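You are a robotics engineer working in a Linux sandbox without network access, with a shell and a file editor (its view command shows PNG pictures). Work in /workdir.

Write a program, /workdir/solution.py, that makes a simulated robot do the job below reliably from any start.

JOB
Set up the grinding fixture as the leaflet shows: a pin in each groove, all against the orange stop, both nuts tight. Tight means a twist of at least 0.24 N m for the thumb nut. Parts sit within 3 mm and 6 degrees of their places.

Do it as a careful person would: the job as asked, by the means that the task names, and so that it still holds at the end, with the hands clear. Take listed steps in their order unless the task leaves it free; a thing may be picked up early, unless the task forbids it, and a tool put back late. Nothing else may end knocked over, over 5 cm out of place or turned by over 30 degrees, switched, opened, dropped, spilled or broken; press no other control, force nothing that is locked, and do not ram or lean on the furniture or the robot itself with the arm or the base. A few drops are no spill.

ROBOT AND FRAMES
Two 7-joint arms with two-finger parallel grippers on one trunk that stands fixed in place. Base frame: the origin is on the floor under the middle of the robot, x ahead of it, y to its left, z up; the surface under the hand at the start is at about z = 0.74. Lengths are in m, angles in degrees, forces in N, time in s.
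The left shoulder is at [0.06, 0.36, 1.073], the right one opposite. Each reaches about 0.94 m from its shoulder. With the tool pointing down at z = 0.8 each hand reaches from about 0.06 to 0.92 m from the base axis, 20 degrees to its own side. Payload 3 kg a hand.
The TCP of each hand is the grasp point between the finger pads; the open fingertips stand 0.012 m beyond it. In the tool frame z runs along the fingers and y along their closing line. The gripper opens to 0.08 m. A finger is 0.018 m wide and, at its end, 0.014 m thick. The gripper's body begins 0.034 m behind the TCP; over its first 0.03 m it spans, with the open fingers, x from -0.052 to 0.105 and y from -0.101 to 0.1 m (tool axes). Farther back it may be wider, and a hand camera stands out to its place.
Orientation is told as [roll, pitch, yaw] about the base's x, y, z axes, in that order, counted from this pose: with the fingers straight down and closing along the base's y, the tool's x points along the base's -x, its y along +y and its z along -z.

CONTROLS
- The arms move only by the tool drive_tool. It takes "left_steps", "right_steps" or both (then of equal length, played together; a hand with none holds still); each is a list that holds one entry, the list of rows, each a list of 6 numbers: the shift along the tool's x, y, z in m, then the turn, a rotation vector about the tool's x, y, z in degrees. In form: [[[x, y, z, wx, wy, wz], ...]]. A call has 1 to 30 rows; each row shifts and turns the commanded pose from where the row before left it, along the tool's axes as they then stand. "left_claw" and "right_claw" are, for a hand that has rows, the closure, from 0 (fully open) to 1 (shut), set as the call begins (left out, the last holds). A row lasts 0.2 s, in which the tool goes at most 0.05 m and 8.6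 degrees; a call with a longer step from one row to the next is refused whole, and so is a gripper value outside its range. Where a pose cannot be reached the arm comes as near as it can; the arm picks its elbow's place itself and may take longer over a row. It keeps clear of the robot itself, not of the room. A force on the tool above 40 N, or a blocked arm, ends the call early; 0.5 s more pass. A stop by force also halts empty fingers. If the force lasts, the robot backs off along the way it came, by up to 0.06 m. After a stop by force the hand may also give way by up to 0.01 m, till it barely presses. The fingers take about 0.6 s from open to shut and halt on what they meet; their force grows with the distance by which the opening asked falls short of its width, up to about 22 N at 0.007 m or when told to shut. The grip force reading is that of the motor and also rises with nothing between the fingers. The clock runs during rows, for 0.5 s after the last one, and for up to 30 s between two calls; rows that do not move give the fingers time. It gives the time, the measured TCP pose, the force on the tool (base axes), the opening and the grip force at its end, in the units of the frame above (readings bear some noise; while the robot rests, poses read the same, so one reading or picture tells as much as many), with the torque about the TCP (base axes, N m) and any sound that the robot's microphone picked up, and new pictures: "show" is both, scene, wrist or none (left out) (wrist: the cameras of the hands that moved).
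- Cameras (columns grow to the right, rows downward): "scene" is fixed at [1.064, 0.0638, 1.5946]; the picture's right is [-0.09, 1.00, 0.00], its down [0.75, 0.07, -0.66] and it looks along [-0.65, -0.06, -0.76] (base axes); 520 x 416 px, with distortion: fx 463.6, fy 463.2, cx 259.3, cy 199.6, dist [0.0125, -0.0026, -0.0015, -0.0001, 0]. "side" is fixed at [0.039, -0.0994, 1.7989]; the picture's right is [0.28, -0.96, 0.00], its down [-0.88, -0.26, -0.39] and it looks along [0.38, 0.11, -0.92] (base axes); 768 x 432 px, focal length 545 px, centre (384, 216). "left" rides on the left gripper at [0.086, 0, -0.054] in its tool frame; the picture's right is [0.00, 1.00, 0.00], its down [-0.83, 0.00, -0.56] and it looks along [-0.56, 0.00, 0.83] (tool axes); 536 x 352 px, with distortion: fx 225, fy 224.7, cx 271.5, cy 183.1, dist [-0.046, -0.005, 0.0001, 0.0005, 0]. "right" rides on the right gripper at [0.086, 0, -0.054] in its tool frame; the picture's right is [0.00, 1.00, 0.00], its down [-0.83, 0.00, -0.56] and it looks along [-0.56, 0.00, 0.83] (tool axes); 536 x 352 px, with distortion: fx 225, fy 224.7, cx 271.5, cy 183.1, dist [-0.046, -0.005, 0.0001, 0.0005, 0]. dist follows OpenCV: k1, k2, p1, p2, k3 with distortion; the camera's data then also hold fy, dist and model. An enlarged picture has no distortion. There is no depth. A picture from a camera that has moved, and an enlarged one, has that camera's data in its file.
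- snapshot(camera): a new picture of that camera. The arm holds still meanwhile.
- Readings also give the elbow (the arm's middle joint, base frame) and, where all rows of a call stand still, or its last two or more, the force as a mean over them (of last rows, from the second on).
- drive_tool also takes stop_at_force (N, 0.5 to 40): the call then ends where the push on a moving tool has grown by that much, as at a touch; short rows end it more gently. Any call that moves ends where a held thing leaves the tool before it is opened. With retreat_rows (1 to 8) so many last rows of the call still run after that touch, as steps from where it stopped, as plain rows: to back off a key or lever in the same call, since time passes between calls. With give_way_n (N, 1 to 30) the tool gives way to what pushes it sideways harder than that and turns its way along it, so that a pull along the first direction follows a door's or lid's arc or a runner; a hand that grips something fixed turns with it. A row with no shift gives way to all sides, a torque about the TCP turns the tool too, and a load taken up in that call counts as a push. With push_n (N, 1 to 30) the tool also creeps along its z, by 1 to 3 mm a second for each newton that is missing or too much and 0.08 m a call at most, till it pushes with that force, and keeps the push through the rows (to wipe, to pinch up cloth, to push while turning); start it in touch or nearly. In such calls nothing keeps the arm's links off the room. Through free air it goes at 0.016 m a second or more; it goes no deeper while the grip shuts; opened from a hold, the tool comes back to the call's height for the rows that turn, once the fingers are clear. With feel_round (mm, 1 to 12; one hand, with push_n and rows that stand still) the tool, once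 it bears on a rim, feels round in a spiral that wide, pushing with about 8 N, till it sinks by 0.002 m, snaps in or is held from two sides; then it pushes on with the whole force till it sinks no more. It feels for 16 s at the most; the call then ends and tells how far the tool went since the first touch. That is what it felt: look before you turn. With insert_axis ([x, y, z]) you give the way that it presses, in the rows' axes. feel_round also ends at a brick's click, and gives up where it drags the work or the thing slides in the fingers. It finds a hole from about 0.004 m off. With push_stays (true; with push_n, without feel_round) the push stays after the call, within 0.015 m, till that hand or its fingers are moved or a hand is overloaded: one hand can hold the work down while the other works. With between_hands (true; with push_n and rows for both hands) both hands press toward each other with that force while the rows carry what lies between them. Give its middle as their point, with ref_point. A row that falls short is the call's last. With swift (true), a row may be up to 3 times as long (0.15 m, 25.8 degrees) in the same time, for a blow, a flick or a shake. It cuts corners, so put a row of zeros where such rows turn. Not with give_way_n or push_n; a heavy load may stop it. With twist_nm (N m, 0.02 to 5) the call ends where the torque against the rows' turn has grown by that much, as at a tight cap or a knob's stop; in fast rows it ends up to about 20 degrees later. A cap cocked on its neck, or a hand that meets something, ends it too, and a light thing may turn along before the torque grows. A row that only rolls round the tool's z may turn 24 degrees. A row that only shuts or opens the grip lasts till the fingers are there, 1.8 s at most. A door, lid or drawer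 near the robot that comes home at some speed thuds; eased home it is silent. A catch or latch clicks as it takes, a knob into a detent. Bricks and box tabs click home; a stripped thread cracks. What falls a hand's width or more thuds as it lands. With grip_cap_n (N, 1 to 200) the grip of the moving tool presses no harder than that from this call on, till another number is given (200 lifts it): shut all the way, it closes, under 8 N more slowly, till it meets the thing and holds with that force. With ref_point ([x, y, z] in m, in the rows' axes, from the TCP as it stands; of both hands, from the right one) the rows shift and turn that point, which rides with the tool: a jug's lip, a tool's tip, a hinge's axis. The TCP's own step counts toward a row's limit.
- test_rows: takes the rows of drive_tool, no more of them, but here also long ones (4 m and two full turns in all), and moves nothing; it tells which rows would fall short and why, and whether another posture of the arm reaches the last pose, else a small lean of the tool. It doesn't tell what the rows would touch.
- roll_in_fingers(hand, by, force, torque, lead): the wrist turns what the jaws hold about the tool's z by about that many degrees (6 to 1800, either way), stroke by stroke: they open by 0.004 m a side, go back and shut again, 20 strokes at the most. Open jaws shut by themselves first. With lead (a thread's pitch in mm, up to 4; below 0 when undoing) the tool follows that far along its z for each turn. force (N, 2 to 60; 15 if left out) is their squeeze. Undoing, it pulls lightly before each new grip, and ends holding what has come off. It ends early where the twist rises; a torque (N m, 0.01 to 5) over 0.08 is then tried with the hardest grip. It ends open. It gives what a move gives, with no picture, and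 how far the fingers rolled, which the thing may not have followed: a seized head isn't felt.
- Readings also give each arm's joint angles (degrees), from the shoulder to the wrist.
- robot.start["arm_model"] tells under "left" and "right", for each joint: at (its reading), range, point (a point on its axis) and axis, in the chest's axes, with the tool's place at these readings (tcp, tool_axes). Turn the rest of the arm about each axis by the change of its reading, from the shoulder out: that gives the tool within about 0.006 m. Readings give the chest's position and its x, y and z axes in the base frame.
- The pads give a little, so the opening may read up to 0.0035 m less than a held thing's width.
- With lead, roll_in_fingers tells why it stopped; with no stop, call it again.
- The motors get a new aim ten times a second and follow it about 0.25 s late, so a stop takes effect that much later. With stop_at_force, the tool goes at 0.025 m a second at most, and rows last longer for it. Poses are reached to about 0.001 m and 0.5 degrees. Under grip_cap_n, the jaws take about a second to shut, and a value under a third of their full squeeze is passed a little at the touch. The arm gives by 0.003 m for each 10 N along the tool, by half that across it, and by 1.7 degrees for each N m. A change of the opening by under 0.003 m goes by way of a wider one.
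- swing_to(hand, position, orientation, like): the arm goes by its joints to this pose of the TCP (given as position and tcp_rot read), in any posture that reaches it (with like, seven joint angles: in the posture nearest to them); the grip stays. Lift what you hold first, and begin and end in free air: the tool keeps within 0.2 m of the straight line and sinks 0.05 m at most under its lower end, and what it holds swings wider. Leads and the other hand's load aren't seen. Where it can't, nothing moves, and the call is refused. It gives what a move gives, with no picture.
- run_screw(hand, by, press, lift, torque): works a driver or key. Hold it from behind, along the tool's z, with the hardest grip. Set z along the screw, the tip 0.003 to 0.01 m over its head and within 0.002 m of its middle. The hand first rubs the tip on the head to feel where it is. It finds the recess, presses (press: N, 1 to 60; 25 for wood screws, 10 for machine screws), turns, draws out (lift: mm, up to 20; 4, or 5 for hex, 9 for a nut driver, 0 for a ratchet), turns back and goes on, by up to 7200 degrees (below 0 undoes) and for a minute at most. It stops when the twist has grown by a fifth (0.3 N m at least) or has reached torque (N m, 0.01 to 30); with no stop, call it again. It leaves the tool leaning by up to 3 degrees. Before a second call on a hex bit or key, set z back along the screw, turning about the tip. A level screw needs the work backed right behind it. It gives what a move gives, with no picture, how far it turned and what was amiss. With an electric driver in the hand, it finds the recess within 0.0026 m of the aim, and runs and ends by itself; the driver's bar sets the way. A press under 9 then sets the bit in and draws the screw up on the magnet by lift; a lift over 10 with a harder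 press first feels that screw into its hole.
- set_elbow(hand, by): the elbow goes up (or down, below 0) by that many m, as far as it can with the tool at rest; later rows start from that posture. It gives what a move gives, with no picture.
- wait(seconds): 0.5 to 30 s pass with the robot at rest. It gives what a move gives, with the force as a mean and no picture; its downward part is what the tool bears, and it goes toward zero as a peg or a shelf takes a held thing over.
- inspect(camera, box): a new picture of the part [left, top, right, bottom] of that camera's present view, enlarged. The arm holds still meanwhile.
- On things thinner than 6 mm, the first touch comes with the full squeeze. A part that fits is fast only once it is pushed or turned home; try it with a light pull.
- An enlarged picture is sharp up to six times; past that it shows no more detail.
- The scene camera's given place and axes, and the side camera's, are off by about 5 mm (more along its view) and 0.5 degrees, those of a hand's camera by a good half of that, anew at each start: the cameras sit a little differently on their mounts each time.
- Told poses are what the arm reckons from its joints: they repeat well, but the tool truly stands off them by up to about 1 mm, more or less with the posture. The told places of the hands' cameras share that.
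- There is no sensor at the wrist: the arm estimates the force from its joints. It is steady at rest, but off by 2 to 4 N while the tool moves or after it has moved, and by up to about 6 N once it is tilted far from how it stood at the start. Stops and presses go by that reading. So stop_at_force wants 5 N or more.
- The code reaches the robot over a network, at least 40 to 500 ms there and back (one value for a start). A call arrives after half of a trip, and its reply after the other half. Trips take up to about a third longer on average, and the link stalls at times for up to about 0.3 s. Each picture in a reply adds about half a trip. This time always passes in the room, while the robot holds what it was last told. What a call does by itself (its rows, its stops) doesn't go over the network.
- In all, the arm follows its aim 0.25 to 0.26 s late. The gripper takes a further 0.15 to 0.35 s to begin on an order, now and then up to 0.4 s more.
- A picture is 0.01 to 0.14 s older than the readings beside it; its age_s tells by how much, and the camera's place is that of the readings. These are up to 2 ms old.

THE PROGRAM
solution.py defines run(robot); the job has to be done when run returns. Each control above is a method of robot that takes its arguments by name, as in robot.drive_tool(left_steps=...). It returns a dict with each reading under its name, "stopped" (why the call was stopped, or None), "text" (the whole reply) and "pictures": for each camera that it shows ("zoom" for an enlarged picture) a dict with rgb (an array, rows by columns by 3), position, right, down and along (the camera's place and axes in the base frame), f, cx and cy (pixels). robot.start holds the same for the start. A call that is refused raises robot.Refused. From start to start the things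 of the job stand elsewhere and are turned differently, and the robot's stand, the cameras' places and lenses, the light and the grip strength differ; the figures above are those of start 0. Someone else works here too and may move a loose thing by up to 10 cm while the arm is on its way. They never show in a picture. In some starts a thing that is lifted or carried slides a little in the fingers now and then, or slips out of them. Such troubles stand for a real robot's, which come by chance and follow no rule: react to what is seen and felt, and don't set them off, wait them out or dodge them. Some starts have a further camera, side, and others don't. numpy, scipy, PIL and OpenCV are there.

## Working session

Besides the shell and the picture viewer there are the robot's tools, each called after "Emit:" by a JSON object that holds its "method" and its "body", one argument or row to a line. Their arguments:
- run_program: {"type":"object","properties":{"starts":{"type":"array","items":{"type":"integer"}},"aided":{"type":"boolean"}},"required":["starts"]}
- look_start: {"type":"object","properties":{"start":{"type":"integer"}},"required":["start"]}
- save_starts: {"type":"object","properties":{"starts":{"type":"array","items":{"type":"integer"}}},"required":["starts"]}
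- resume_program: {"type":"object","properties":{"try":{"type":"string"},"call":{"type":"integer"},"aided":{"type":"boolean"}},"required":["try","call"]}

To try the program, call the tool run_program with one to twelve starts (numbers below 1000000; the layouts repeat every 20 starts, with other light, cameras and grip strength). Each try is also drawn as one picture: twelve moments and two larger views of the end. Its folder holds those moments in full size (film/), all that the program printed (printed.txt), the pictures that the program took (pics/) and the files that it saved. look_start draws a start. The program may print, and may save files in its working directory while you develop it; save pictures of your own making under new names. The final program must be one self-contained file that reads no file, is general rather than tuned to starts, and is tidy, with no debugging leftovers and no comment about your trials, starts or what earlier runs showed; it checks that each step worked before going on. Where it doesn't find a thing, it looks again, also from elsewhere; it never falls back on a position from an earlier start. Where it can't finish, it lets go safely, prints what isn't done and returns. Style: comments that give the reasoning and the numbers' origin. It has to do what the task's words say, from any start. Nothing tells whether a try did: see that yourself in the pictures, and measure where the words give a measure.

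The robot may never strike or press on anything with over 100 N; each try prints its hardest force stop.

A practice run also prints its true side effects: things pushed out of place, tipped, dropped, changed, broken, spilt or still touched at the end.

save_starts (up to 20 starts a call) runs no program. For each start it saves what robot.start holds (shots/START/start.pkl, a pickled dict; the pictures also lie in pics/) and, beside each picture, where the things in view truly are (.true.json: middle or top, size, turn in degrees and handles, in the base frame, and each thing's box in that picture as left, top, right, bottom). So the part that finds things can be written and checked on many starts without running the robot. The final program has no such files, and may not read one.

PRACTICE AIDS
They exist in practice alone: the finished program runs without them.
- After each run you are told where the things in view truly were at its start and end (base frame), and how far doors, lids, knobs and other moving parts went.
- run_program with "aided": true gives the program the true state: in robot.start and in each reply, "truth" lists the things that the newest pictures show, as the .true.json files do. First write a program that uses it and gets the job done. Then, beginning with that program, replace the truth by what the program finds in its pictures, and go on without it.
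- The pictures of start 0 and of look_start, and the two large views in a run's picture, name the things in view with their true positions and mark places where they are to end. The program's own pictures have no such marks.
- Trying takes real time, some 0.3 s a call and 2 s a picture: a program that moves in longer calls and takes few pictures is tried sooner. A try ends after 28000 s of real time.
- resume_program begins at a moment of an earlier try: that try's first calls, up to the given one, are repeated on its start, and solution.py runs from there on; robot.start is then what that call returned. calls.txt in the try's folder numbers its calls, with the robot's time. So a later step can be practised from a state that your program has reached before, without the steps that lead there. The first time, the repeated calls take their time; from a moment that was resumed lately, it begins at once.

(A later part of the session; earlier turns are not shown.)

```bash
cd /workdir && sed -n 270,300p src/i_job.py && cat src/h_seek.py src/f_plan.py
```

```text
        """Lower the held part into the goal; entry is how high above that it first engages."""
        shape = hand.part.shape
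        seat = goal @ inverse(hand.held)
        for height in (0.007, 0.002):    # the second step takes up what the first one missed
            hand.move(raised(seat, entry + height))
        dev('ABOVE', delta(raised(goal, entry + height), hand.pose @ hand.held))  # DEV
        # A nut only slides on as far as the first turn of the thread.
        allowed = entry - 0.0028 if shape is NUT else 0.0015

        def seated():
            dev('SEAT', shape.name, delta(goal, hand.pose @ hand.held))  # DEV
            return hand.pose[2, 3] - seat[2, 3] < allowed

        if shape is PIN:
            hand.move(seat, step=0.002, stop_at_force=8)
            return seated()
        for force in (8, 18):
            hand.move(raised(seat, -0.004), step=0.002, stop_at_force=force)
            if seated():
                return True
        hand.call([STILL] * 3, push_n=15, feel_round=2, insert_axis=(-UP @ hand.pose[:3, :3]).tolist())
        if not seated() and hand.pose[2, 3] - seat[2, 3] < entry - 0.003:
            hand.move(raised(shift(*(hand.pose - seat)[:2, 3]) @ seat, -0.004), step=0.002, stop_at_force=12)
        return seated()

    def confirm(self, hand, part, goal):
        """Look whether the part, let go of, lies in the goal, rather than caught above it."""
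        shape = part.shape
        hand.move(over(hand.pose))
        if shape is PIN:                 # the shut fingers would hide it
            hand.set_fingers(0.05)


# ---------------------------------------------------------------------------------------------
# Finding a part again, however and wherever it lies
# ---------------------------------------------------------------------------------------------

COLOURS = {DOWEL: GREY, COLLAR: GREY, PIN: GREY, VEE: BLACK, NUT: BLACK, BRASS: YELLOW, STOP: ORANGE}


def resting(shape, relief, spots, yaw):
    """The poses in which the shape comes to rest over the spots, borne at two points of its length."""
    along = np.linspace(-0.45, 0.45, 2 * int(shape.size[0] / 0.014 + 1)) * shape.size[0]
    forward = flat(0, 0, 0, yaw)[:3, 0]
    back, front = np.split(relief.under(spots[:, None] + along[:, None] * forward[:2]), 2, axis=1)
    behind, ahead = np.split(along, 2)
    slopes = ((front[:, None] - back[:, :, None]) / (ahead - behind[:, None]))
    middles = (back[:, :, None] - slopes * behind[:, None]).reshape(len(spots), -1)
    pitch = -np.arctan(slopes.reshape(len(spots), -1)[np.arange(len(spots)), middles.argmax(1)])
    poses = np.tile(np.eye(4), (len(spots), 1, 1))
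    poses[:, :3, :3] = Rotation.from_euler("ZY", np.c_[np.full(len(spots), np.radians(yaw)), pitch]).as_matrix()
    poses[:, :3, 3] = np.c_[spots, middles.max(1)]
    if shape.kind is PIN:                # a pin sinks 4 mm into the grooves and into the rack's notches
        sunk = poses[poses[:, 2, 3] > TABLE + 0.02]
        poses = np.vstack([poses, shift(z=-0.004) @ sunk])
    return poses


def each_apply(poses, points):
    return points @ poses[:, :3, :3].transpose(0, 2, 1) + poses[:, None, :3, 3]


def unexplained(view, things, blockers, pitch, target):
    """The view's colour steps without the edges of the things that are known to be there."""
    blur = max(1, round(0.5 * pitch / view.pixel_size(target)))
    mask = np.ones(view.rgb.shape[:2], np.float32)
    for shape, pose in things:
        _, pixels, normals = view.edges(shape, pose, blockers)
        ends = pixels[:, None] + normals[:, None, ::-1] * [[1, -1], [-1, 1]] * 0.001 / view.pixel_size(target)
        cv2.polylines(mask, list(np.rint(ends).astype(np.int32)), False, 0.02, 2 * blur + 1)
    return view.slopes(blur) * mask[..., None]


def known_edges(view, things, blockers, target):
    """The points on the known things' edges that face the camera, and how well each of them shows."""
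    slopes = view.slopes(max(1, round(0.0005 / view.pixel_size(target))))
    points, scores = [np.zeros((0, 3))], [np.zeros(0)]
    for shape, pose in things:
        own, pixels, normals = view.edges(shape, pose, blockers)
        if len(own):
            points.append(apply(pose, own))
            scores.append(edge_scores(view, slopes, pixels[None], normals)[0])
    return np.vstack(points), np.concatenate(scores)


def candidates(views, kind, target, radius, things, blockers):
    """(shape, pose) for the best resting poses near the target, by colour and edges in all views."""
    pitch = 0.002 if kind.round else 0.003
    relief = Relief([each for shape, pose in things for each in moved(pose, shape.boxes)], 0)
    spots = np.stack(np.meshgrid(*[np.arange(-radius, radius, pitch)] * 2), -1).reshape(-1, 2)
    spots = spots[np.linalg.norm(spots, axis=1) < radius] + target[:2]
    slopes = [unexplained(view, things, blockers, pitch, target) for view in views]
    found = []
    for shape in LIES[kind]:
        length, _, height = shape.size
        core = np.outer(np.linspace(-0.4, 0.4, 6), (length, 0, 0)) + (0, 0, 0.7 * height)
        for yaw in (0,) if shape.round else np.arange(0, 360 if shape.kind is NUT else 180, np.degrees(2 * pitch / length)):
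            poses = resting(shape, relief, spots, yaw)
            for_colour = each_apply(poses, core)
            colour = np.mean([sample(colour_classes(view), view.project(for_colour))[..., COLOURS[kind]].mean(1)
                              for view in views], 0)
            poses, colour = poses[colour > 0.4], colour[colour > 0.4]
            if len(poses) == 0:
                continue
            scores, typical = [], flat(*target, yaw)
            for view, steps in zip(views, slopes):
                own, directions = shape.seen_from(apply(inverse(typical), view.camera[:3, 3]))
                own, directions = (each[::1 + len(each) // 80] for each in (own, directions))
                along = unit(view.project(apply(typical, own + 1e-4 * directions)) - view.project(apply(typical, own)))
                pixels = view.project(each_apply(poses, own))
                scores.append(edge_scores(view, steps, pixels, along[:, ::-1] * (-1, 1)).mean(1))
            scores = np.mean(scores, 0) * np.sqrt(colour)
            found += [(scores[k], shape, poses[k]) for k in np.argsort(-scores)[:300 if shape.round else 10]]
    best = []
    for _, shape, pose in sorted(found, key=lambda each: -each[0]):
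        rivals = [other for other_shape, other in best if other_shape is shape]
        if len(rivals) < 6 and all(displacement(shape, pose, other) > 0.008 for other in rivals):
            best.append((shape, pose))
    return best


def recognise(views, kind, target, radius, things, blockers, seats):
    """(score, shape, pose) of what looks most like the part near the target, best first.

    seats are poses in which the part is in its place or partly so.  An edge that shows speaks for a
    pose, and one that is missing against it; so does an edge of another thing that the part would hide.
    """
    slopes = [unexplained(view, things, blockers, 0.001, target) for view in views]
    behind = [known_edges(view, things, blockers, target) for view in views]
    loose = candidates(views, kind, target, radius, things, blockers)
    seated = [(kind, seat) for seat in seats if np.linalg.norm(seat[:2, 3] - target[:2]) < radius]
    found = []
    for number, (shape, pose) in enumerate(loose + seated):
        roll = 0 if shape.walls and not shape.round else 5
        pose, _ = fit_pose(views, shape, pose, (0.003, 0.003, 0.002, roll, 3, 0 if shape.round else 4), blockers,
                           windows=(3, 2, 1.5, 1, 0.7, 0.5, 0.5))
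        core = [(middle, half - 0.4 * half.min()) for middle, half in moved(pose, shape.boxes)]
        if number < len(loose) and kind.round and clearance([(core[0][0], np.zeros(3))], blockers) < 0:
            continue                     # it is a piece of something else, such as a stud
        seen = [view.edges(shape, pose, blockers)[1:] for view in views]
        count = sum(len(pixels) for pixels, _ in seen)
        total = sum(edge_scores(view, steps, pixels[None], normals).sum()
                    for view, steps, (pixels, normals) in zip(views, slopes, seen) if len(pixels))
        total -= sum((scores - 0.3)[hidden(view.camera[:3, 3], points, core)].sum()
                     for view, (points, scores) in zip(views, behind))
        if kind is PIN:
            total += (0.25 * glint(views, pose, blockers) - 0.12) * (count + 30)
        found.append((total - 0.3 * (count + 30), total / (count + 30), shape, pose))
    return [each[1:] for each in sorted(found, key=lambda each: -each[0])]


def count_near(point, others, distance):
    return sum(np.linalg.norm(point - other) < distance for other in others)


def seek(place, part, seats=()):
    """Look for a part round where it was last seen, and then wherever a survey shows something new.

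    From near by a part mostly scores over 0.5, while holes and shadows reach 0.35 to 0.45.  So the
    search goes on till it is sure, and a find that came to nothing counts for less the next time.
    """
    kind, searched, suspects = part.shape.kind, [], []
    known = list(place.fixed.items()) + [(each.shape, each.pose) for each in place.parts if each.boxes]

    def look(target, radius):
        views = place.look_round(target, radius + 0.45 * kind.size.max(), 3)
        things = [(shape, fit_pose(views, shape, pose, (0.002, 0.002, 0, 0, 0, 0.5), windows=(2, 1, 0.5))[0])
                  for shape, pose in known]
        found = recognise(views, kind, target, radius, things, place.blockers(), seats) if views else []
        keep('seek', views, kind, found[0][2] if found else None, share=found[0][0] if found else 0, lie=LIES[kind].index(found[0][1]) if found else 0, target=target, radius=radius, seats=seats, things=[(s.name, s.upright, p) for s, p in things])  # DEV
        dev('SEEK', kind.name, target * 1e3, radius, *[(round(float(s), 2), LIES[kind].index(k), fmt(np.round(p[:3, 3] * 1e3))) for s, k, p in found[:3]])  # DEV
        return found

    def sure_near(spot):
        """A wide look gives suspects, and each of them gets a close look."""
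        if count_near(np.r_[spot[:2], TABLE], searched, 0.05):
            return False
        searched.append(np.r_[spot[:2], TABLE])
        tried = []
        for rough, shape, pose in look(searched[-1] + 0.02 * UP, 0.115):
            middle = apply(pose, (0, 0, shape.size[2] / 2))
            if rough < 0.15 or len(tried) == 3 or count_near(middle, tried, 0.02):
                continue
            tried.append(middle)
            for score, shape, pose in look(middle, 0.02 if kind.round else 0.04)[:1]:
                if score > 0.35:
                    suspects.append((score - 0.06 * count_near(pose[:3, 3], part.finds, 0.02), shape, pose))
                    if suspects[-1][0] > 0.5:
                        return True
        return False

    if not sure_near(part.last_seen):
        place.map_clutter(Chart(place.survey(), *TABLE_AREA, 0.003))
        new = [middle[:3, 3] for middle, half in place.clutter if half[:2].max() < 0.5 * kind.size.max() + 0.02]
        new += [place.fixed[shape][:3, 3] for shape in (PLATE, RACK)]
        any(sure_near(spot) for spot in sorted(new, key=lambda spot: np.linalg.norm(spot - part.last_seen))[:6])
    if not suspects:
        raise Trouble("the %s is nowhere to be seen" % kind.name)
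    _, part.shape, pose = max(suspects, key=lambda suspect: suspect[0])
    on_table = abs(pose[2, 3] - TABLE) < 0.003 and pose[2, 2] > 0.997
    part.pose = flat(*pose[:2, 3], TABLE, heading(pose)) if on_table else pose
    part.finds.append(pose[:3, 3])
    place.clutter = [each for each in place.clutter if clearance([each], part.boxes) > 0.002]


# ---------------------------------------------------------------------------------------------
# Choosing the arm and the grip
# ---------------------------------------------------------------------------------------------

class Part:
    """One of the loose things.  Its pose is None while it is in a hand or astray."""

    def __init__(self, shape, pose):
        self.shape, self.pose, self.placed = shape, pose, False
        self.last_seen, self.finds = None, []            # where it went astray, and where it seemed to be since
        self.hand, self.grip = None, None                # how it was held last

    @property
    def boxes(self):
        return [] if self.pose is None else moved(self.pose, self.shape.boxes)

    def lose(self, pose):
        self.pose, self.last_seen, self.placed = None, pose[:3, 3], False


# For fitting each kind of part: the height of the fingertips above its underside, so that they stay
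# clear of what it is set on or in; and where along its length it may be held.  The bars are heavy and
# are held near the middle.  A pin is held by its end, since no finger fits between the laid pins.
GRIPS = {DOWEL: ((0.016, 0.021), (0,)),
         VEE: ((0.007, 0.012), (0, -0.011, 0.011, -0.022, 0.022)),
         STOP: ((0.024, 0.029), (0, -0.012, 0.012, -0.024, 0.024, -0.036, 0.036)),
         PIN: ((-0.005, 0.0005), (-0.069, -0.071, -0.073)),
         BRASS: ((0.003, 0.006), (0, -0.011, 0.011, -0.022, 0.022)),
         COLLAR: ((0.003,), (0,)),
         NUT: ((0.006,), (0,))}
LEANS = (0, 10, 20, 30, 38, -10, -20, -30, -38)  # a lean takes the wrist nearer and so adds reach
PLAY = 0.0035                            # the open fingers' gap to each side of a part
TABLE_TOP = box((0, 1.5), (-1, 1), (TABLE - 0.1, TABLE - 0.001))


def grips(tips, offsets, leans, yaws):
    """(cost, tool pose in the part's frame), cheapest first; the first of each list costs nothing."""
    options = []
    for tip, offset, lean, yaw in itertools.product(tips, offsets, leans, yaws):
        height = tip + 0.012 * np.cos(np.radians(lean)) + 0.009 * abs(np.sin(np.radians(lean)))
        cost = abs(tip - tips[0]) / 0.004 + abs(offset - offsets[0]) / 0.008 + max(lean / 10, -lean / 6)
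        options.append((cost, tool_pose((offset, 0, height), yaw, lean)))
    return sorted(options, key=lambda option: option[0])


def fitting_grips(shape):
    """A nut is turned about the tool's axis, so the hand may not lean with it."""
    return grips(*GRIPS[shape], (0,) if shape is NUT else LEANS, (0, 180) if shape is PIN else (0,))


def moving_grips(shape, leans=LEANS):
    """Grips that only have to lift the part.  The pads must reach below the middle of a round side."""
    length, _, height = shape.size
    reach = 0 if shape.round else 0.072 if shape is PIN else min(0.35 * length, 0.036)
    if height > 0.1:                     # a bar on its end
        tips, reach = (height - 0.025,), 0
    elif (shape.kind.round or shape is PIN) and not shape.round:
        tips = max(0.001, height / 2 - 0.009), max(0.001, height / 2 - 0.004)
        reach = reach if shape is PIN else 0.35 * shape.kind.size[2]
    else:
        top = height - 0.008 * (shape.kind is NUT and shape is not NUT)      # upside down, its boss is on top
        tips = (top / 4, top - 0.008)
    offsets = sorted(np.linspace(-reach, reach, 13 if shape is PIN else 7 if reach else 1), key=abs)
    return grips(tips, offsets, leans, (0, 180))


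def quarter_turns(shape):
    """Ways to turn a fallen part about the closing line: (grip, shape afterwards, its frame in the present one).

    The hand leans one way to take the part and the other way to set it down.  Its camera lets it lean by
    28 degrees only to that side and the table ends the other lean, so gravity may have to do the last bit.
    A bar on its side or back needs two such turns, by way of standing on its end.
    """
    on_end = shape.size[2] > 0.1
    options = grips((shape.size[2] / 2 - 0.012,), np.array([0, -1, 1, -2, 2]) * 0.004, (70, 80), (0, 180)) \
        if on_end else moving_grips(shape, (-28, -20, -10))
    angle = SLANT if shape is NUT_ASLANT else 90
    middle = shape.upright @ shift(z=shape.kind.size[2] / 2)
    for short in (0, 5, 10, 15):
        for _, grip in options:
            way = np.sign(grip[1, 1]) * (-1 if on_end else 1)
            turning = turn(y=angle * way) @ turn(*rotation_vector(shape.upright))
            if 0.01 < abs(turning[2, 2]) < 0.99 or (turning[2, 2] < -0.5 and shape.kind in (VEE, NUT)):
                continue                 # it would end aslant or upside down
            after = shape.kind if abs(turning[2, 2]) > 0.5 else shape.kind.tipped(turning)
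            length, _, height = after.size
            sag = length / 2 * np.sin(np.radians(short))
            frame = shift(*middle[:3, 3]) @ turn(y=way * (short - angle)) @ shift(z=-height / 2 - sag)
            boxes = hand_boxes(inverse(frame) @ grip, shape.size[1])
            # It comes to rest if the tilt that is left is under half of what would topple it.
            if corners(boxes[:6])[:, 2].min() > 0.002 and corners(boxes[6:])[:, 2].min() > 0.0045 \
                    and short < np.degrees(np.arctan(length / height)) / 2:
                yield grip, after, frame


def likenesses(shape, pose):
    """The poses in which the part looks the same.  A part on its side has only the one."""
    on_side = abs(shape.upright[2, 2]) < 0.9
    return [pose @ turn(z=yaw) for yaw in (range(0, 360, 5) if shape.round else (0,) if on_side else (0, 180))]


def easiest(hand, shape, poses, grip, obstacles, opening=None):
    """(cost, pose) for the one of the part's poses where the hand has most room and reach."""
    best = np.inf, None
    # The hand comes straight down, so its closing line should be level even where the part is not.
    strains = [hand.strain(tool) + abs(hand.wrist(tool)[1]) / 400 + 20 * abs(tool[2, 1]) for tool in np.array(poses) @ grip]
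    for cost, pose in sorted(zip(strains, poses), key=lambda option: option[0]):
        if cost < best[0]:
            boxes = hand_boxes(pose @ grip, shape.size[1] + 2 * PLAY if opening is None else opening)
            fingers = clearance(boxes[:6], obstacles)
            body = clearance(boxes[6:], obstacles + [TABLE_TOP] + moved(pose, shape.boxes))
            if fingers > 0.001 and body > 0.003 and corners(boxes[:6])[:, 2].min() > TABLE:
                cost += max(0, 0.005 - fingers) / 0.001 + max(0, 0.012 - body) / 0.002
                best = min(best, (cost, pose), key=lambda option: option[0])
    return best


class Plan:
    """Which hand holds the part how (grip), and the part's poses at the pick and at the place."""

    def __init__(self, cost=np.inf, hand=None, grip=None, pick=None, place=None):
        self.cost, self.hand, self.grip, self.pick, self.place = cost, hand, grip, pick, place


def plan_move(hands, shape, start, goal, obstacles):
    """The easiest way to take a part from start to goal, or only to lift it if goal is None.

    The cost is infinite if there is no way.
    """
    best = Plan()
    for hand in hands:
        for cost, grip in moving_grips(shape) if goal is None else fitting_grips(shape):
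            if cost >= best.cost:
                break
            pick_cost, pick = easiest(hand, shape, likenesses(shape, start), grip, obstacles)
            place_cost, place = 0, None
            if goal is not None and cost + pick_cost < best.cost:
                # A pin's free end has to point at the stop.
                place_cost, place = easiest(hand, shape, [goal] if shape is PIN else likenesses(shape, goal),
                                            grip, obstacles)
            if cost + pick_cost + place_cost < best.cost:
                best = Plan(cost + pick_cost + place_cost, hand, grip, pick, place)
    return best


def plan_turn(hands, shape, pose, obstacles):
    """The easiest quarter turn: (plan of the pick, shape as it is taken, shape and frame afterwards)."""
    if shape.size[2] > 0.1 and abs(shape.upright[1, 2]) > 0.5:
        # A bar on its end has to be taken by the faces that are to be its sides.
        shape, pose = shape.kind.tipped(turn(z=90) @ turn(*rotation_vector(shape.upright))), pose @ turn(z=-90)
    best = Plan(), shape, None, None
    for rank, (grip, after, frame) in enumerate(quarter_turns(shape)):
        for hand in hands if rank / 10 < best[0].cost else ():
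            cost, pick = easiest(hand, shape, likenesses(shape, pose), grip, obstacles)
            if cost + rank / 10 < best[0].cost:
                best = Plan(cost + rank / 10, hand, grip, pick), shape, after, frame
    return best


def pushing_grips(shape, yaw, opening):
    """(cost, tool pose in the part's frame) for pushing the part toward yaw.

    The fingers stand 2 mm behind it; a push that is high or leans by more than 10 degrees might topple it.
    Or else they stand 1 mm above a part that neither rolls nor topples, to draw it along by friction.
    """
    depth, height = shape.size[int(yaw % 180 > 0)], shape.size[2]
    sides = range(0, 360, 180 if opening else 90)
    for tip, aside, lean, side in itertools.product((0.002, min(shape.size) / 3), (0,) if opening else (0, -0.013, 0.013),
                                                    (0, 10), sides):
        grip = turn(z=yaw) @ tool_pose((-depth / 2, aside, tip + 0.013), side, lean)
        if side % 180 == 0 or aside == 0:
            while clearance(hand_boxes(grip, opening)[:6], shape.boxes) < 0.002:
                grip = shift(*turn(z=yaw)[:3, 0] * -0.0005) @ grip
            yield tip / 0.004 + abs(aside) / 0.005 + lean / 10, grip
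    if depth > 0.8 * height and (shape.round or shape.kind in (VEE, BRASS, STOP)):
        for cost, grip in grips((height + 0.001,), (0,), LEANS[:5], sides):
            yield 4 + cost, turn(z=yaw) @ shift(*-(apply(grip, (0, 0, 0.012)) * (1, 1, 0))) @ grip


def plan_nudge(hands, shape, pose, obstacles, on_table):
    """A push with the fingers that brings a hemmed-in part to where it can be taken.

    Returns the plan, whose place is the part's pose afterwards, and the opening: across a long part the
    fingers stand apart, so that it does not turn.
    """
    best, relief = (Plan(), 0), Relief(obstacles, 0)
    for yaw in range(0, 360, 30 if shape.round else 90):
        opening = 0.05 if yaw % 180 and shape.size[0] > 0.1 else 0
        way, pushes = (pose @ turn(z=yaw))[:3, 0], list(pushing_grips(shape, yaw, opening))
        for distance in (0.015, 0.022, 0.03, 0.045, 0.06, 0.08, 0.1, 0.12):
            end = shift(*distance * way) @ pose
            if clearance(moved(raised(end, 0.002), shape.boxes), obstacles) < -0.0015 or not on_table(end):
                break
            falls = relief.under(end[:3, 3] + 0.005 * way) < end[2, 3] - 0.004       # then it has to be sought again
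            taking = distance / 0.03 + 6 * falls + plan_move(hands, shape, end, None, obstacles).cost
            for cost, grip in pushes if taking < best[0].cost else ():
                for hand in hands:
                    total = taking + cost + max(
                        easiest(hand, shape, [shift(*part * distance * way) @ pose], grip, obstacles, opening)[0]
                        for part in (0, 0.5, 1))
                    if total < best[0].cost:
                        best = Plan(total, hand, grip, pose, end), opening
    return best
```

```bash
cd /workdir && cat src/g_place.py src/z_dev.py x_drop.py
```

```text
# ---------------------------------------------------------------------------------------------
# What is known of the table, and moving and looking over it
# ---------------------------------------------------------------------------------------------

CLEAR_HEIGHT = PLATE_TOP + STUD_TOP + 0.016      # what is higher than this passes over the fixture
CARRY_HEIGHT = 0.022     # a load goes low, for a short fall; yet it is out of the fingers before it would drag
SEEN = 0.3               # a part that is there shows over 0.4 of its edges, bare table under 0.2
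TABLE_AREA = (0.2, 1.05), (-0.65, 0.65)          # as far as the arms reach
COUNTS = {BRASS: 1, STOP: 1, VEE: 2, NUT: 2, COLLAR: 2, DOWEL: 4}      # the leaflet's list, large things first


def displacement(shape, first, second):
    """How far any corner of the thing moves from the first pose to the second."""
    return np.linalg.norm(corners(moved(first, shape.boxes)) - corners(moved(second, shape.boxes)), axis=1).max()


def over(tool, height=CLEAR_HEIGHT):
    """The pose straight above this one in which the empty hand passes over the fixture."""
    return raised(tool, max(0.05, max(height, CLEAR_HEIGHT) - corners(hand_boxes(tool, 0.04)[:6])[:, 2].min()))


class Workplace:
    def __init__(self, robot):
        self.robot = robot
        self.hands = self.right, self.left = Hand(robot, "right"), Hand(robot, "left")
        self.fixed = {}                  # the poses of plate, leaflet, rack and holder
        self.parts, self.clutter, self.surveys = [], [], 0
        self.table, self.walls = None, []                # the lines of the table's outline; boxes past its ends

    def known(self, without=None):
        return [each for shape, pose in self.fixed.items() for each in moved(pose, shape.boxes)] \
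            + [each for part in self.parts if part is not without for each in part.boxes]

    def obstacles(self, without=None):
        return self.known(without) + self.clutter + self.walls

    def blockers(self, without=None):
        """What may hide a part; a little smaller, so as not to swallow the edges that touch it."""
        return [(middle, half - 0.001) for middle, half in self.known(without)]

    def inland(self, points):
        """How far inside the table's edge each point is."""
        return -(points[..., :2] @ self.table[:, :2].T + self.table[:, 2]).max(-1)

    def other(self, hand):
        return self.left if hand is self.right else self.right

    # -- moving ---------------------------------------------------------------------------------

    def route(self, hand, goal, step, obstacles):
        """Poses that take hand and load over all things to above the goal.

        Of a fan of curves, the one is taken that is short, low and within the arm's reach.
        """
        relief = Relief(obstacles, 0.008)
        load = moved(hand.held, hand.part.shape.boxes) if hand.part else []
        line = np.array([hand.pose] + hand.between(hand.pose, goal, count=80))
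        hull = surface(finger_boxes(hand.opening if load else FULL_OPENING) + HAND_BODY + load)
        points = hull @ line[:, :3, :3].transpose(0, 2, 1) + line[:, None, :3, 3]
        options = []
        for swerve in itertools.product(np.arange(-4, 5) * 0.05, repeat=2):
            bend = np.outer(np.sin(np.linspace(0, np.pi, len(line))), (*swerve, 0))
            lift = relief.lift(points + bend[:, None]) + CARRY_HEIGHT
            if not load:
                lift = np.maximum(np.maximum(lift, CLEAR_HEIGHT - points[..., 2].min(1)), 0)
            path = line[:, :3, 3] + bend + np.outer(lift, UP)
            path[:, 2] = np.minimum(np.maximum.accumulate(path[:, 2]), np.maximum.accumulate(path[::-1, 2])[::-1])
            strides = np.linalg.norm(np.diff(path, axis=0), axis=1)
            # What falls from higher up, or near the table's edge, is more likely to get away.
            toll = 1 + (path[1:, 2] - path[:, 2].min()) / 0.04 + 20 * ramp(-self.inland(path[1:]), -0.11, 0) ** 2 \
                if load else 1
            options.append((((strides + 0.001) * toll).sum(), strides.sum(), path))
        for _, length, path in sorted(options, key=lambda option: option[0]):
            stride = int(np.clip(80 * step / (length + 1e-6), 1, 8))
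            poses = line.copy()
            poses[:, :3, 3] = path
            poses[:, 2, 3] = maximum_filter1d(path[:, 2], 2 * stride + 1)
            poses = [*poses[:-1:stride], poses[-1]]
            if all(0.215 < hand.wrist(pose)[0] < 0.718 for pose in poses[2:-2]):
                return poses
        raise Trouble("there is no free way for the %s hand" % hand.side)

    def travel(self, hand, goal, opening=None, alone=True):
        """Up, across and down to the goal.  The other arm is sent out of the way first."""
        other = self.other(hand)
        if alone:
            self.park(other)
        hand.raise_elbow()
        # With a load the arm feels its way, since a load that has slid might catch on something.
        care = {"step": 0.02, "stop_at_force": 15} if hand.part else {"step": 0.045}
        poses = self.route(hand, goal, care["step"], self.obstacles())
        stopped = opening is not None and hand.miss(poses[0]) > 0.005 and hand.move(poses.pop(0))
        stopped = stopped or hand.move(*poses, goal, opening=opening, **care)
        if not stopped and hand.miss(goal) > 0.003:
            stopped = hand.move(goal)
        if stopped or hand.miss(goal) > 0.004:
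            raise Trouble("the %s hand did not get there (%s)" % (hand.side, stopped or "out of reach"))

    def park(self, hand):
        """An arm that has run a joint to its end gets out of that by rising and swinging."""
        if hand.miss(hand.rest) > 0.01:
            try:
                self.travel(hand, hand.rest, alone=False)
            except Trouble:
                if hand.part:
                    raise
                hand.move(raised(hand.pose, max(0, 1.0 - hand.pose[2, 3])))
            if hand.askew > 12 or hand.miss(hand.rest) > 0.01:
                hand.swing_to_rest()

    # -- looking --------------------------------------------------------------------------------

    def survey(self):
        """Pictures of the whole table from 0.36 m above it, which is over the leaflet's top.

        Each survey looks from other places than the one before.
        """
        views, aside = [], (0, 0.05, -0.05)[self.surveys % 3]
        self.surveys += 1
        for hand, y in ((self.left, 0.3), (self.right, -0.3), (self.right, 0.0)):
            for x, lean in ((0.44, 20), (0.62, 0)):
                tool, eye = tool_pose((0, 0, 0), 0, lean), np.array([x + aside, y + aside, 1.10])
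                self.travel(hand, hand.within_reach(shift(*eye - (tool @ hand.mount)[:3, 3]) @ tool), FULL_OPENING)
                views += hand.look()
        keep('survey', views)  # DEV
        return views

    def calibrate(self, hand):
        """Learn where the camera sits on the hand; returns the plate's pose as this arm reckons it."""
        views, plates, rough = [], [], self.fixed[PLATE]
        for x, y, z, yaw, lean in ((-0.04, 0, 0.144, 0, 0), (-0.10, -0.08, 0.174, 0, -20), (0, -0.03, 0.164, 90, 0),
                                   (-0.07, 0.04, 0.164, 90, 25), (-0.02, -0.04, 0.174, 170, 0)):
            tool = tool_pose(rough[:3, 3] + (x, -hand.sign * y, z), -hand.sign * yaw, lean)
            self.travel(hand, hand.within_reach(tool))
            view = hand.look(corners(moved(rough, [box(PLATE_X, PLATE_Y, (0, 0))])))
            plate, _ = search_pose(view, PLATE, rough, (0.014, 0.014, 0.008, 0, 0, 3), pitch=0.002)
            plate, share = fit_pose([view], PLATE, plate, (0.004, 0.004, 0.004, 1, 1, 1),
                                    windows=(2, 1.5, 1, 0.7, 0.5, 0.4, 0.4))
            keep('cal', [view], PLATE, plate, share=share)  # DEV
            if share > 0.65:
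                views.append(view)
                plates.append(plate)
        if len(views) < 3:
            raise Trouble("the %s camera does not see the plate well" % hand.side)
        hand.mount, plate, residual = solve_mount(views, plates, hand.mount, rough)
        dev('CAL', hand.side, len(views), residual * 1e3, plate[:3, 3] * 1e3, rotation_vector(plate))  # DEV
        return flat(*plate[:3, 3], heading(plate))

    def spot(self, views, shape, count):
        """Poses of up to so many things of this shape that stand on the table and are not known yet."""
        chart, found = Chart(views, *TABLE_AREA, 0.0015 if shape.round else 0.003), []
        for colour, x, y, yaw in chart.find(LOOKS[shape], count + 3, self.known(), 0.3):
            pose, edges = flat(x, y, TABLE, yaw), []
            near = sorted(views, key=lambda v: -len(v.edges(shape, pose, ())[0]) / v.pixel_size(pose[:3, 3]))[:2]
            if not shape.round:
                pose, _ = search_pose(near[0], shape, pose, (0.018, 0.018, 0, 0, 0, 5), pitch=0.002)
            for view in reversed(near):  # other things of that size and colour do not have these edges
                pose, score = search_pose(view, shape, pose, (0.002, 0.002, 0, 0, 0, 0 if shape.round else 1))
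                edges.append(score)
            dev('EDGES', shape.name, colour, edges, pose[:2, 3] * 1e3, heading(pose))  # DEV
            found.append((colour ** 2 * max(edges), pose))
        poses = []
        for score, pose in sorted(found, key=lambda each: -each[0]):
            if score > 0.15 and all(clearance(moved(pose, shape.boxes), moved(each, shape.boxes)) > -0.003 for each in poses):
                poses.append(pose)
        return poses[:count]

    def find_everything(self):
        views = self.survey()
        self.fixed, self.parts = {}, []
        chart = Chart(views, *TABLE_AREA, 0.003)
        for shape, height, least in ((PLATE, PLATE_TOP, 0.45), (LEAFLET, TABLE, 0.7)):
            for _, x, y, yaw in chart.find(LOOKS[shape], 1, self.known(), least):
                self.fixed[shape] = flat(x, y, height, yaw)
        if PLATE not in self.fixed:
            raise Trouble("the plate is not in sight")
        plates = [self.calibrate(hand) for hand in self.hands]
        self.fixed[PLATE] = flat(*plates[0][:2, 3], PLATE_TOP, heading(plates[0]))
        for hand, plate in zip(self.hands, plates):
            hand.frame = self.fixed[PLATE] @ inverse(plate) @ hand.frame
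        for _, x, y, yaw in chart.find(LOOKS[LEAFLET], 1, least=0.7):      # again, now that the cameras are known
            self.fixed[LEAFLET] = flat(x, y, TABLE, yaw)
        for again in (False, True):
            views = self.survey() if again else views
            for shape, count in {RACK: 1, HOLDER: 1, **COUNTS}.items():
                count -= sum(part.shape is shape for part in self.parts) + (shape in self.fixed)
                for pose in self.spot(views, shape, count) if count else ():
                    if shape in COUNTS:
                        self.parts.append(Part(shape, pose))
                    else:
                        self.fixed[shape] = pose
                    if shape is RACK:
                        self.parts += [Part(PIN, pose @ shift(0, y, RACK_BED)) for y in RACK_PLACES]
            if len(self.parts) == sum(COUNTS.values()) + len(RACK_PLACES):
                break
        if RACK not in self.fixed:
            raise Trouble("the pin rack is not in sight")
        self.map_clutter(Chart(views, *TABLE_AREA, 0.003))

    def map_clutter(self, chart):
        outline_points, self.clutter = chart.table_and_clutter(self.known())
        self.table = ConvexHull(outline_points).equations
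        # What lies beyond the table's ends is not surveyed, so it is taken as solid.
        ends = min(outline_points[:, 1].min(), -0.51) - 0.03, max(outline_points[:, 1].max(), 0.51) + 0.03
        self.walls = [box((0, 1.2), (y, 1.3 * y), (TABLE, TABLE + 0.9)) for y in ends]
        dev('CLUTTER', outline_points.min(0), outline_points.max(0), [(np.round(m[:2, 3] * 100).astype(int).tolist(), np.round(h * 200).astype(int).tolist()) for m, h in self.clutter])  # DEV

    def look_round(self, target, radius, count, details=()):
        """Pictures of a ball round the target from as many different sides as the nearer arm reaches.

        details are sets of points, of which close-ups are taken as well.
        """
        options, obstacles = [], self.obstacles()
        distance = max(0.19, 2.1 * radius)       # the picture spans 26 degrees above and below its middle
        for hand, yaw, lean in itertools.product(self.hands, range(0, 360, 30), (0, 20)):
            tool = tool_pose((0, 0, 0), yaw, lean)
            camera = tool @ hand.mount
            sight = camera[:3, :3] @ unit(np.array([0, -0.23, 1]))
            tool = shift(*target - distance * sight - camera[:3, 3]) @ tool
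            if hand.strain(tool) < 1 and clearance(hand_boxes(tool, FULL_OPENING), obstacles) > 0.02 \
                    and not hidden(target - distance * sight, target, moved(self.fixed.get(LEAFLET, shift(x=9)), LEAFLET.boxes)):
                options.append((hand, tool, sight))
        if not options:
            return []
        hand = max(self.hands, key=lambda each: sum(option[0] is each for option in options)
                   * (1 + each.sign * target[1] / 0.2))
        options = [option[1:] for option in options if option[0] is hand]
        chosen = [min(options, key=lambda option: option[1][2] + option[0][0, 3] / 10)]      # the steepest first
        while len(chosen) < count:
            chosen.append(min(options, key=lambda option: max(option[1] @ sight for _, sight in chosen)))
        views = []
        for tool, _ in sorted(chosen, key=lambda option: hand.yaw(option[0])):
            self.travel(hand, tool, FULL_OPENING)
            views.append(hand.look(target + radius * np.vstack([np.eye(3), -np.eye(3)]) @ (tool @ hand.mount)[:3, :3].T))
            views += [hand.look(points) for points in details]
        return views

    def carry_along(self, shape, pose, parts):
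        """Note a new pose of the plate or the rack, and of the parts on it."""
        for part in parts:
            part.pose = pose @ inverse(self.fixed[shape]) @ part.pose
        self.fixed[shape] = pose

    def measure_rack(self):
        """Measure the rack and its pins from near by; the ends of the pins are not in line."""
        rough = self.fixed[RACK]
        pins = [part for part in self.parts if part.shape is PIN and not part.placed
                and clearance(part.boxes, moved(rough, RACK.boxes)) < 0]
        if not pins:
            return
        hand = self.left if rough[1, 3] > 0 else self.right
        self.travel(hand, flat(*rough[:3, 3], wrap(heading(rough), 180)) @ tool_pose((-0.03, 0, 0.15), 0), FULL_OPENING)
        view = hand.look_at(RACK, rough, 0.025)
        rack, _ = search_pose(view, RACK, rough, (0.02, 0.02, 0, 0, 0, 8), pitch=0.002)
        rack, share = fit_pose([view], RACK, rack, (0.003, 0.003, 0.0005, 0, 0, 2), windows=(1.5, 1, 0.6, 0.4, 0.3, 0.25))
        keep('rack', [view], RACK, rack, share=share)  # DEV
        dev('RACK', share, delta(rough, rack))  # DEV
        if share < SEEN:
            views = self.survey()
            self.carry_along(RACK, shift(x=9) @ rough, pins)         # so that it does not hide itself
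            self.carry_along(RACK, (self.spot(views, RACK, 1) + [rough])[0], pins)
            raise Trouble("the rack is not where it was")
        self.carry_along(RACK, rack, pins)
        for part in pins:
            pose, _ = search_pose(view, PIN, part.pose, (0.006, 0, 0, 0, 0, 0), pitch=0.0005)
            part.pose, share = fit_pose([view], PIN, pose, (0.001, 0.0003, 0, 0, 0, 0))
            dev('PIN', share, delta(pose, part.pose))  # DEV

    def measure_fixture(self):
        """After a mishap: the plate is not fastened, and a falling part may have knocked others out."""
        old, placed = self.fixed[PLATE], [part for part in self.parts if part.placed]
        views = self.look_round(old[:3, 3], 0.105, 3)
        if not views:
            raise Trouble("no camera gets a look at the plate")
        covers = [(middle, half - 0.001) for part in placed for middle, half in part.boxes]
        starts = [old] + [search_pose(view, PLATE, old, (0.036, 0.036, 0, 0, 0, 10), covers, 0.003)[0] for view in views]
        fits = [fit_pose(views, PLATE, start, (0.003, 0.003, 0, 0, 0, 2), moved(start @ inverse(old), covers),
                         windows=(2.5, 1.5, 1, 0.7, 0.5, 0.4, 0.4)) for start in starts]
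        plate, share = max(fits, key=lambda fit: fit[1])
        keep('plate', views, PLATE, plate, share=share)  # DEV
        dev('PLATE', share, delta(old, plate))  # DEV
        if share < SEEN:
            raise Trouble("the plate is not where it was")
        if displacement(PLATE, old, plate) > 0.0008:            # less than that is this measurement's own error
            self.carry_along(PLATE, plate, placed)
        for part in placed:
            others = self.blockers(part)
            shown, whole = (sum(len(view.edges(part.shape, part.pose, boxes)[0]) for view in views) for boxes in (others, ()))
            share = best_fit(views, part.shape, [part.pose], (0.001, 0.001, 0.0005, 2, 0, 0.5), others)[1]
            dev('AUDIT', part.shape.name, shown / max(whole, 1), share)  # DEV
            if shown > 0.5 * whole and share < SEEN:
                part.lose(part.pose)


# DEV-ONLY
import pickle, time, traceback
DEV_LOG, DEV_VIEWS = [], []
def fmt(v): return np.array2string(np.asarray(v, float), precision=2, suppress_small=True, max_line_width=300)
def dev(*a): DEV_LOG.append(' '.join(fmt(x) if isinstance(x, np.ndarray) else ('%.3f' % x if isinstance(x, float) else str(x)) for x in a))
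DEV_CALLS = [0]
def trace(hand, options):
    r = hand.reading; s = hand.side
    dev('   #%d' % DEV_CALLS[0], 't%.0f' % r['time_s'], s[0], np.array(r[s + '_position']) * 1e3, r[s + '_tcp_rot'], 'F', r[s + '_contact_force'], 'w', r[s + '_grip_width'], 'J', np.round(r[s + '_joint angles']).astype(int).tolist(), 'E', np.round(np.array(r[s + '_elbow']) * 100).astype(int).tolist(), options, (r['stopped'] or '').replace('the commanded pose now lies on the row', '').replace("'s line, as far along as the tool got", ''), r.get('sound') or r.get('sounds') or '')
def delta(a, b):
    d = inverse(a) @ b
    return fmt(d[:3, 3] * 1e3) + fmt(rotation_vector(d))
def keep(tag, views, shape=None, pose=None, **more):
    for v in views:
        DEV_VIEWS.append(dict(tag=tag, png=cv2.imencode('.png', v.rgb.astype(np.uint8))[1], f=v.focal, cx=v.centre[0], cy=v.centre[1], side=v.hand.side, tool=v.tool, opening=v.opening, mount=v.hand.mount, plate=None, told=v.told, shape=shape and shape.name, pose=pose, call=DEV_CALLS[0], **more))
class Counting:
    def __init__(s, robot): s.robot = robot; s.start = robot.start; s.Refused = robot.Refused
    def __getattr__(s, k):
        def f(**kw):
            DEV_CALLS[0] += 1
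            r = getattr(s.robot, k)(**kw)
            for line in r['text'].split('\n'):
                if any(w in line.lower() for w in ('sound', 'heard', 'rolled', 'felt', 'short', 'slip')): dev('      TEXT', line[:300])
            return r
        return f
real_run = run
def run(robot):
    t0 = time.time()
    try: real_run(Counting(robot))
    except Exception: dev(traceback.format_exc()); print(traceback.format_exc()[-600:])
    finally:
        dev('real time', time.time() - t0, 'cpu', time.process_time())
        open('dev.txt', 'w').write('\n'.join(DEV_LOG) + '\n'); pickle.dump(DEV_VIEWS, open('views.pkl', 'wb'))
import random as _r
_call = Hand.call
DROP = {'rng': None, 'plan': {}, 'seen': set(), 'armed': False}
_travel = Workplace.travel
def travel(self, hand, goal, opening=None, alone=True):
    p = hand.part
    if p is not None and id(p) not in DROP['seen']:
        DROP['seen'].add(id(p)); k = p.shape.kind
        n = DROP.setdefault(k, 0); DROP[k] = n + 1
        DROP['armed'] = n in DROP['plan'].get(k, ())
    return _travel(self, hand, goal, opening, alone)
Workplace.travel = travel
def call(self, rows, opening=None, **options):
    if DROP['armed'] and self.part and options.get('stop_at_force') == 15:
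        DROP['armed'] = False; n = max(2, int(len(rows) * DROP['rng'].uniform(0.1, 0.9)))
        _call(self, rows[:n], opening, **options)
        part, self.part = self.part, None
        _call(self, [STILL], part.shape.size[1] + 0.005); _call(self, [STILL] * 3); _call(self, [STILL], 0)
        dev('FORCED', part.shape.name, n, len(rows), (self.pose @ self.held)[:3, 3] * 1e3)
        self.part = part; self.check_load('left the tool')
        return _call(self, rows[n:], opening, **options)
    return _call(self, rows, opening, **options)
Hand.call = call
normal_run = real_run
def real_run(robot):
    rng = DROP['rng'] = _r.Random(int(robot.start['pictures']['left']['rgb'].sum()))
    total = {DOWEL: 4, VEE: 2, STOP: 1, PIN: 6, BRASS: 1, COLLAR: 2, NUT: 2}
    for k in rng.sample(list(total), 3): DROP['plan'][k] = (rng.randrange(total[k]),)
    dev('DROPS', {k.name: v for k, v in DROP['plan'].items()})
    normal_run(robot)
```

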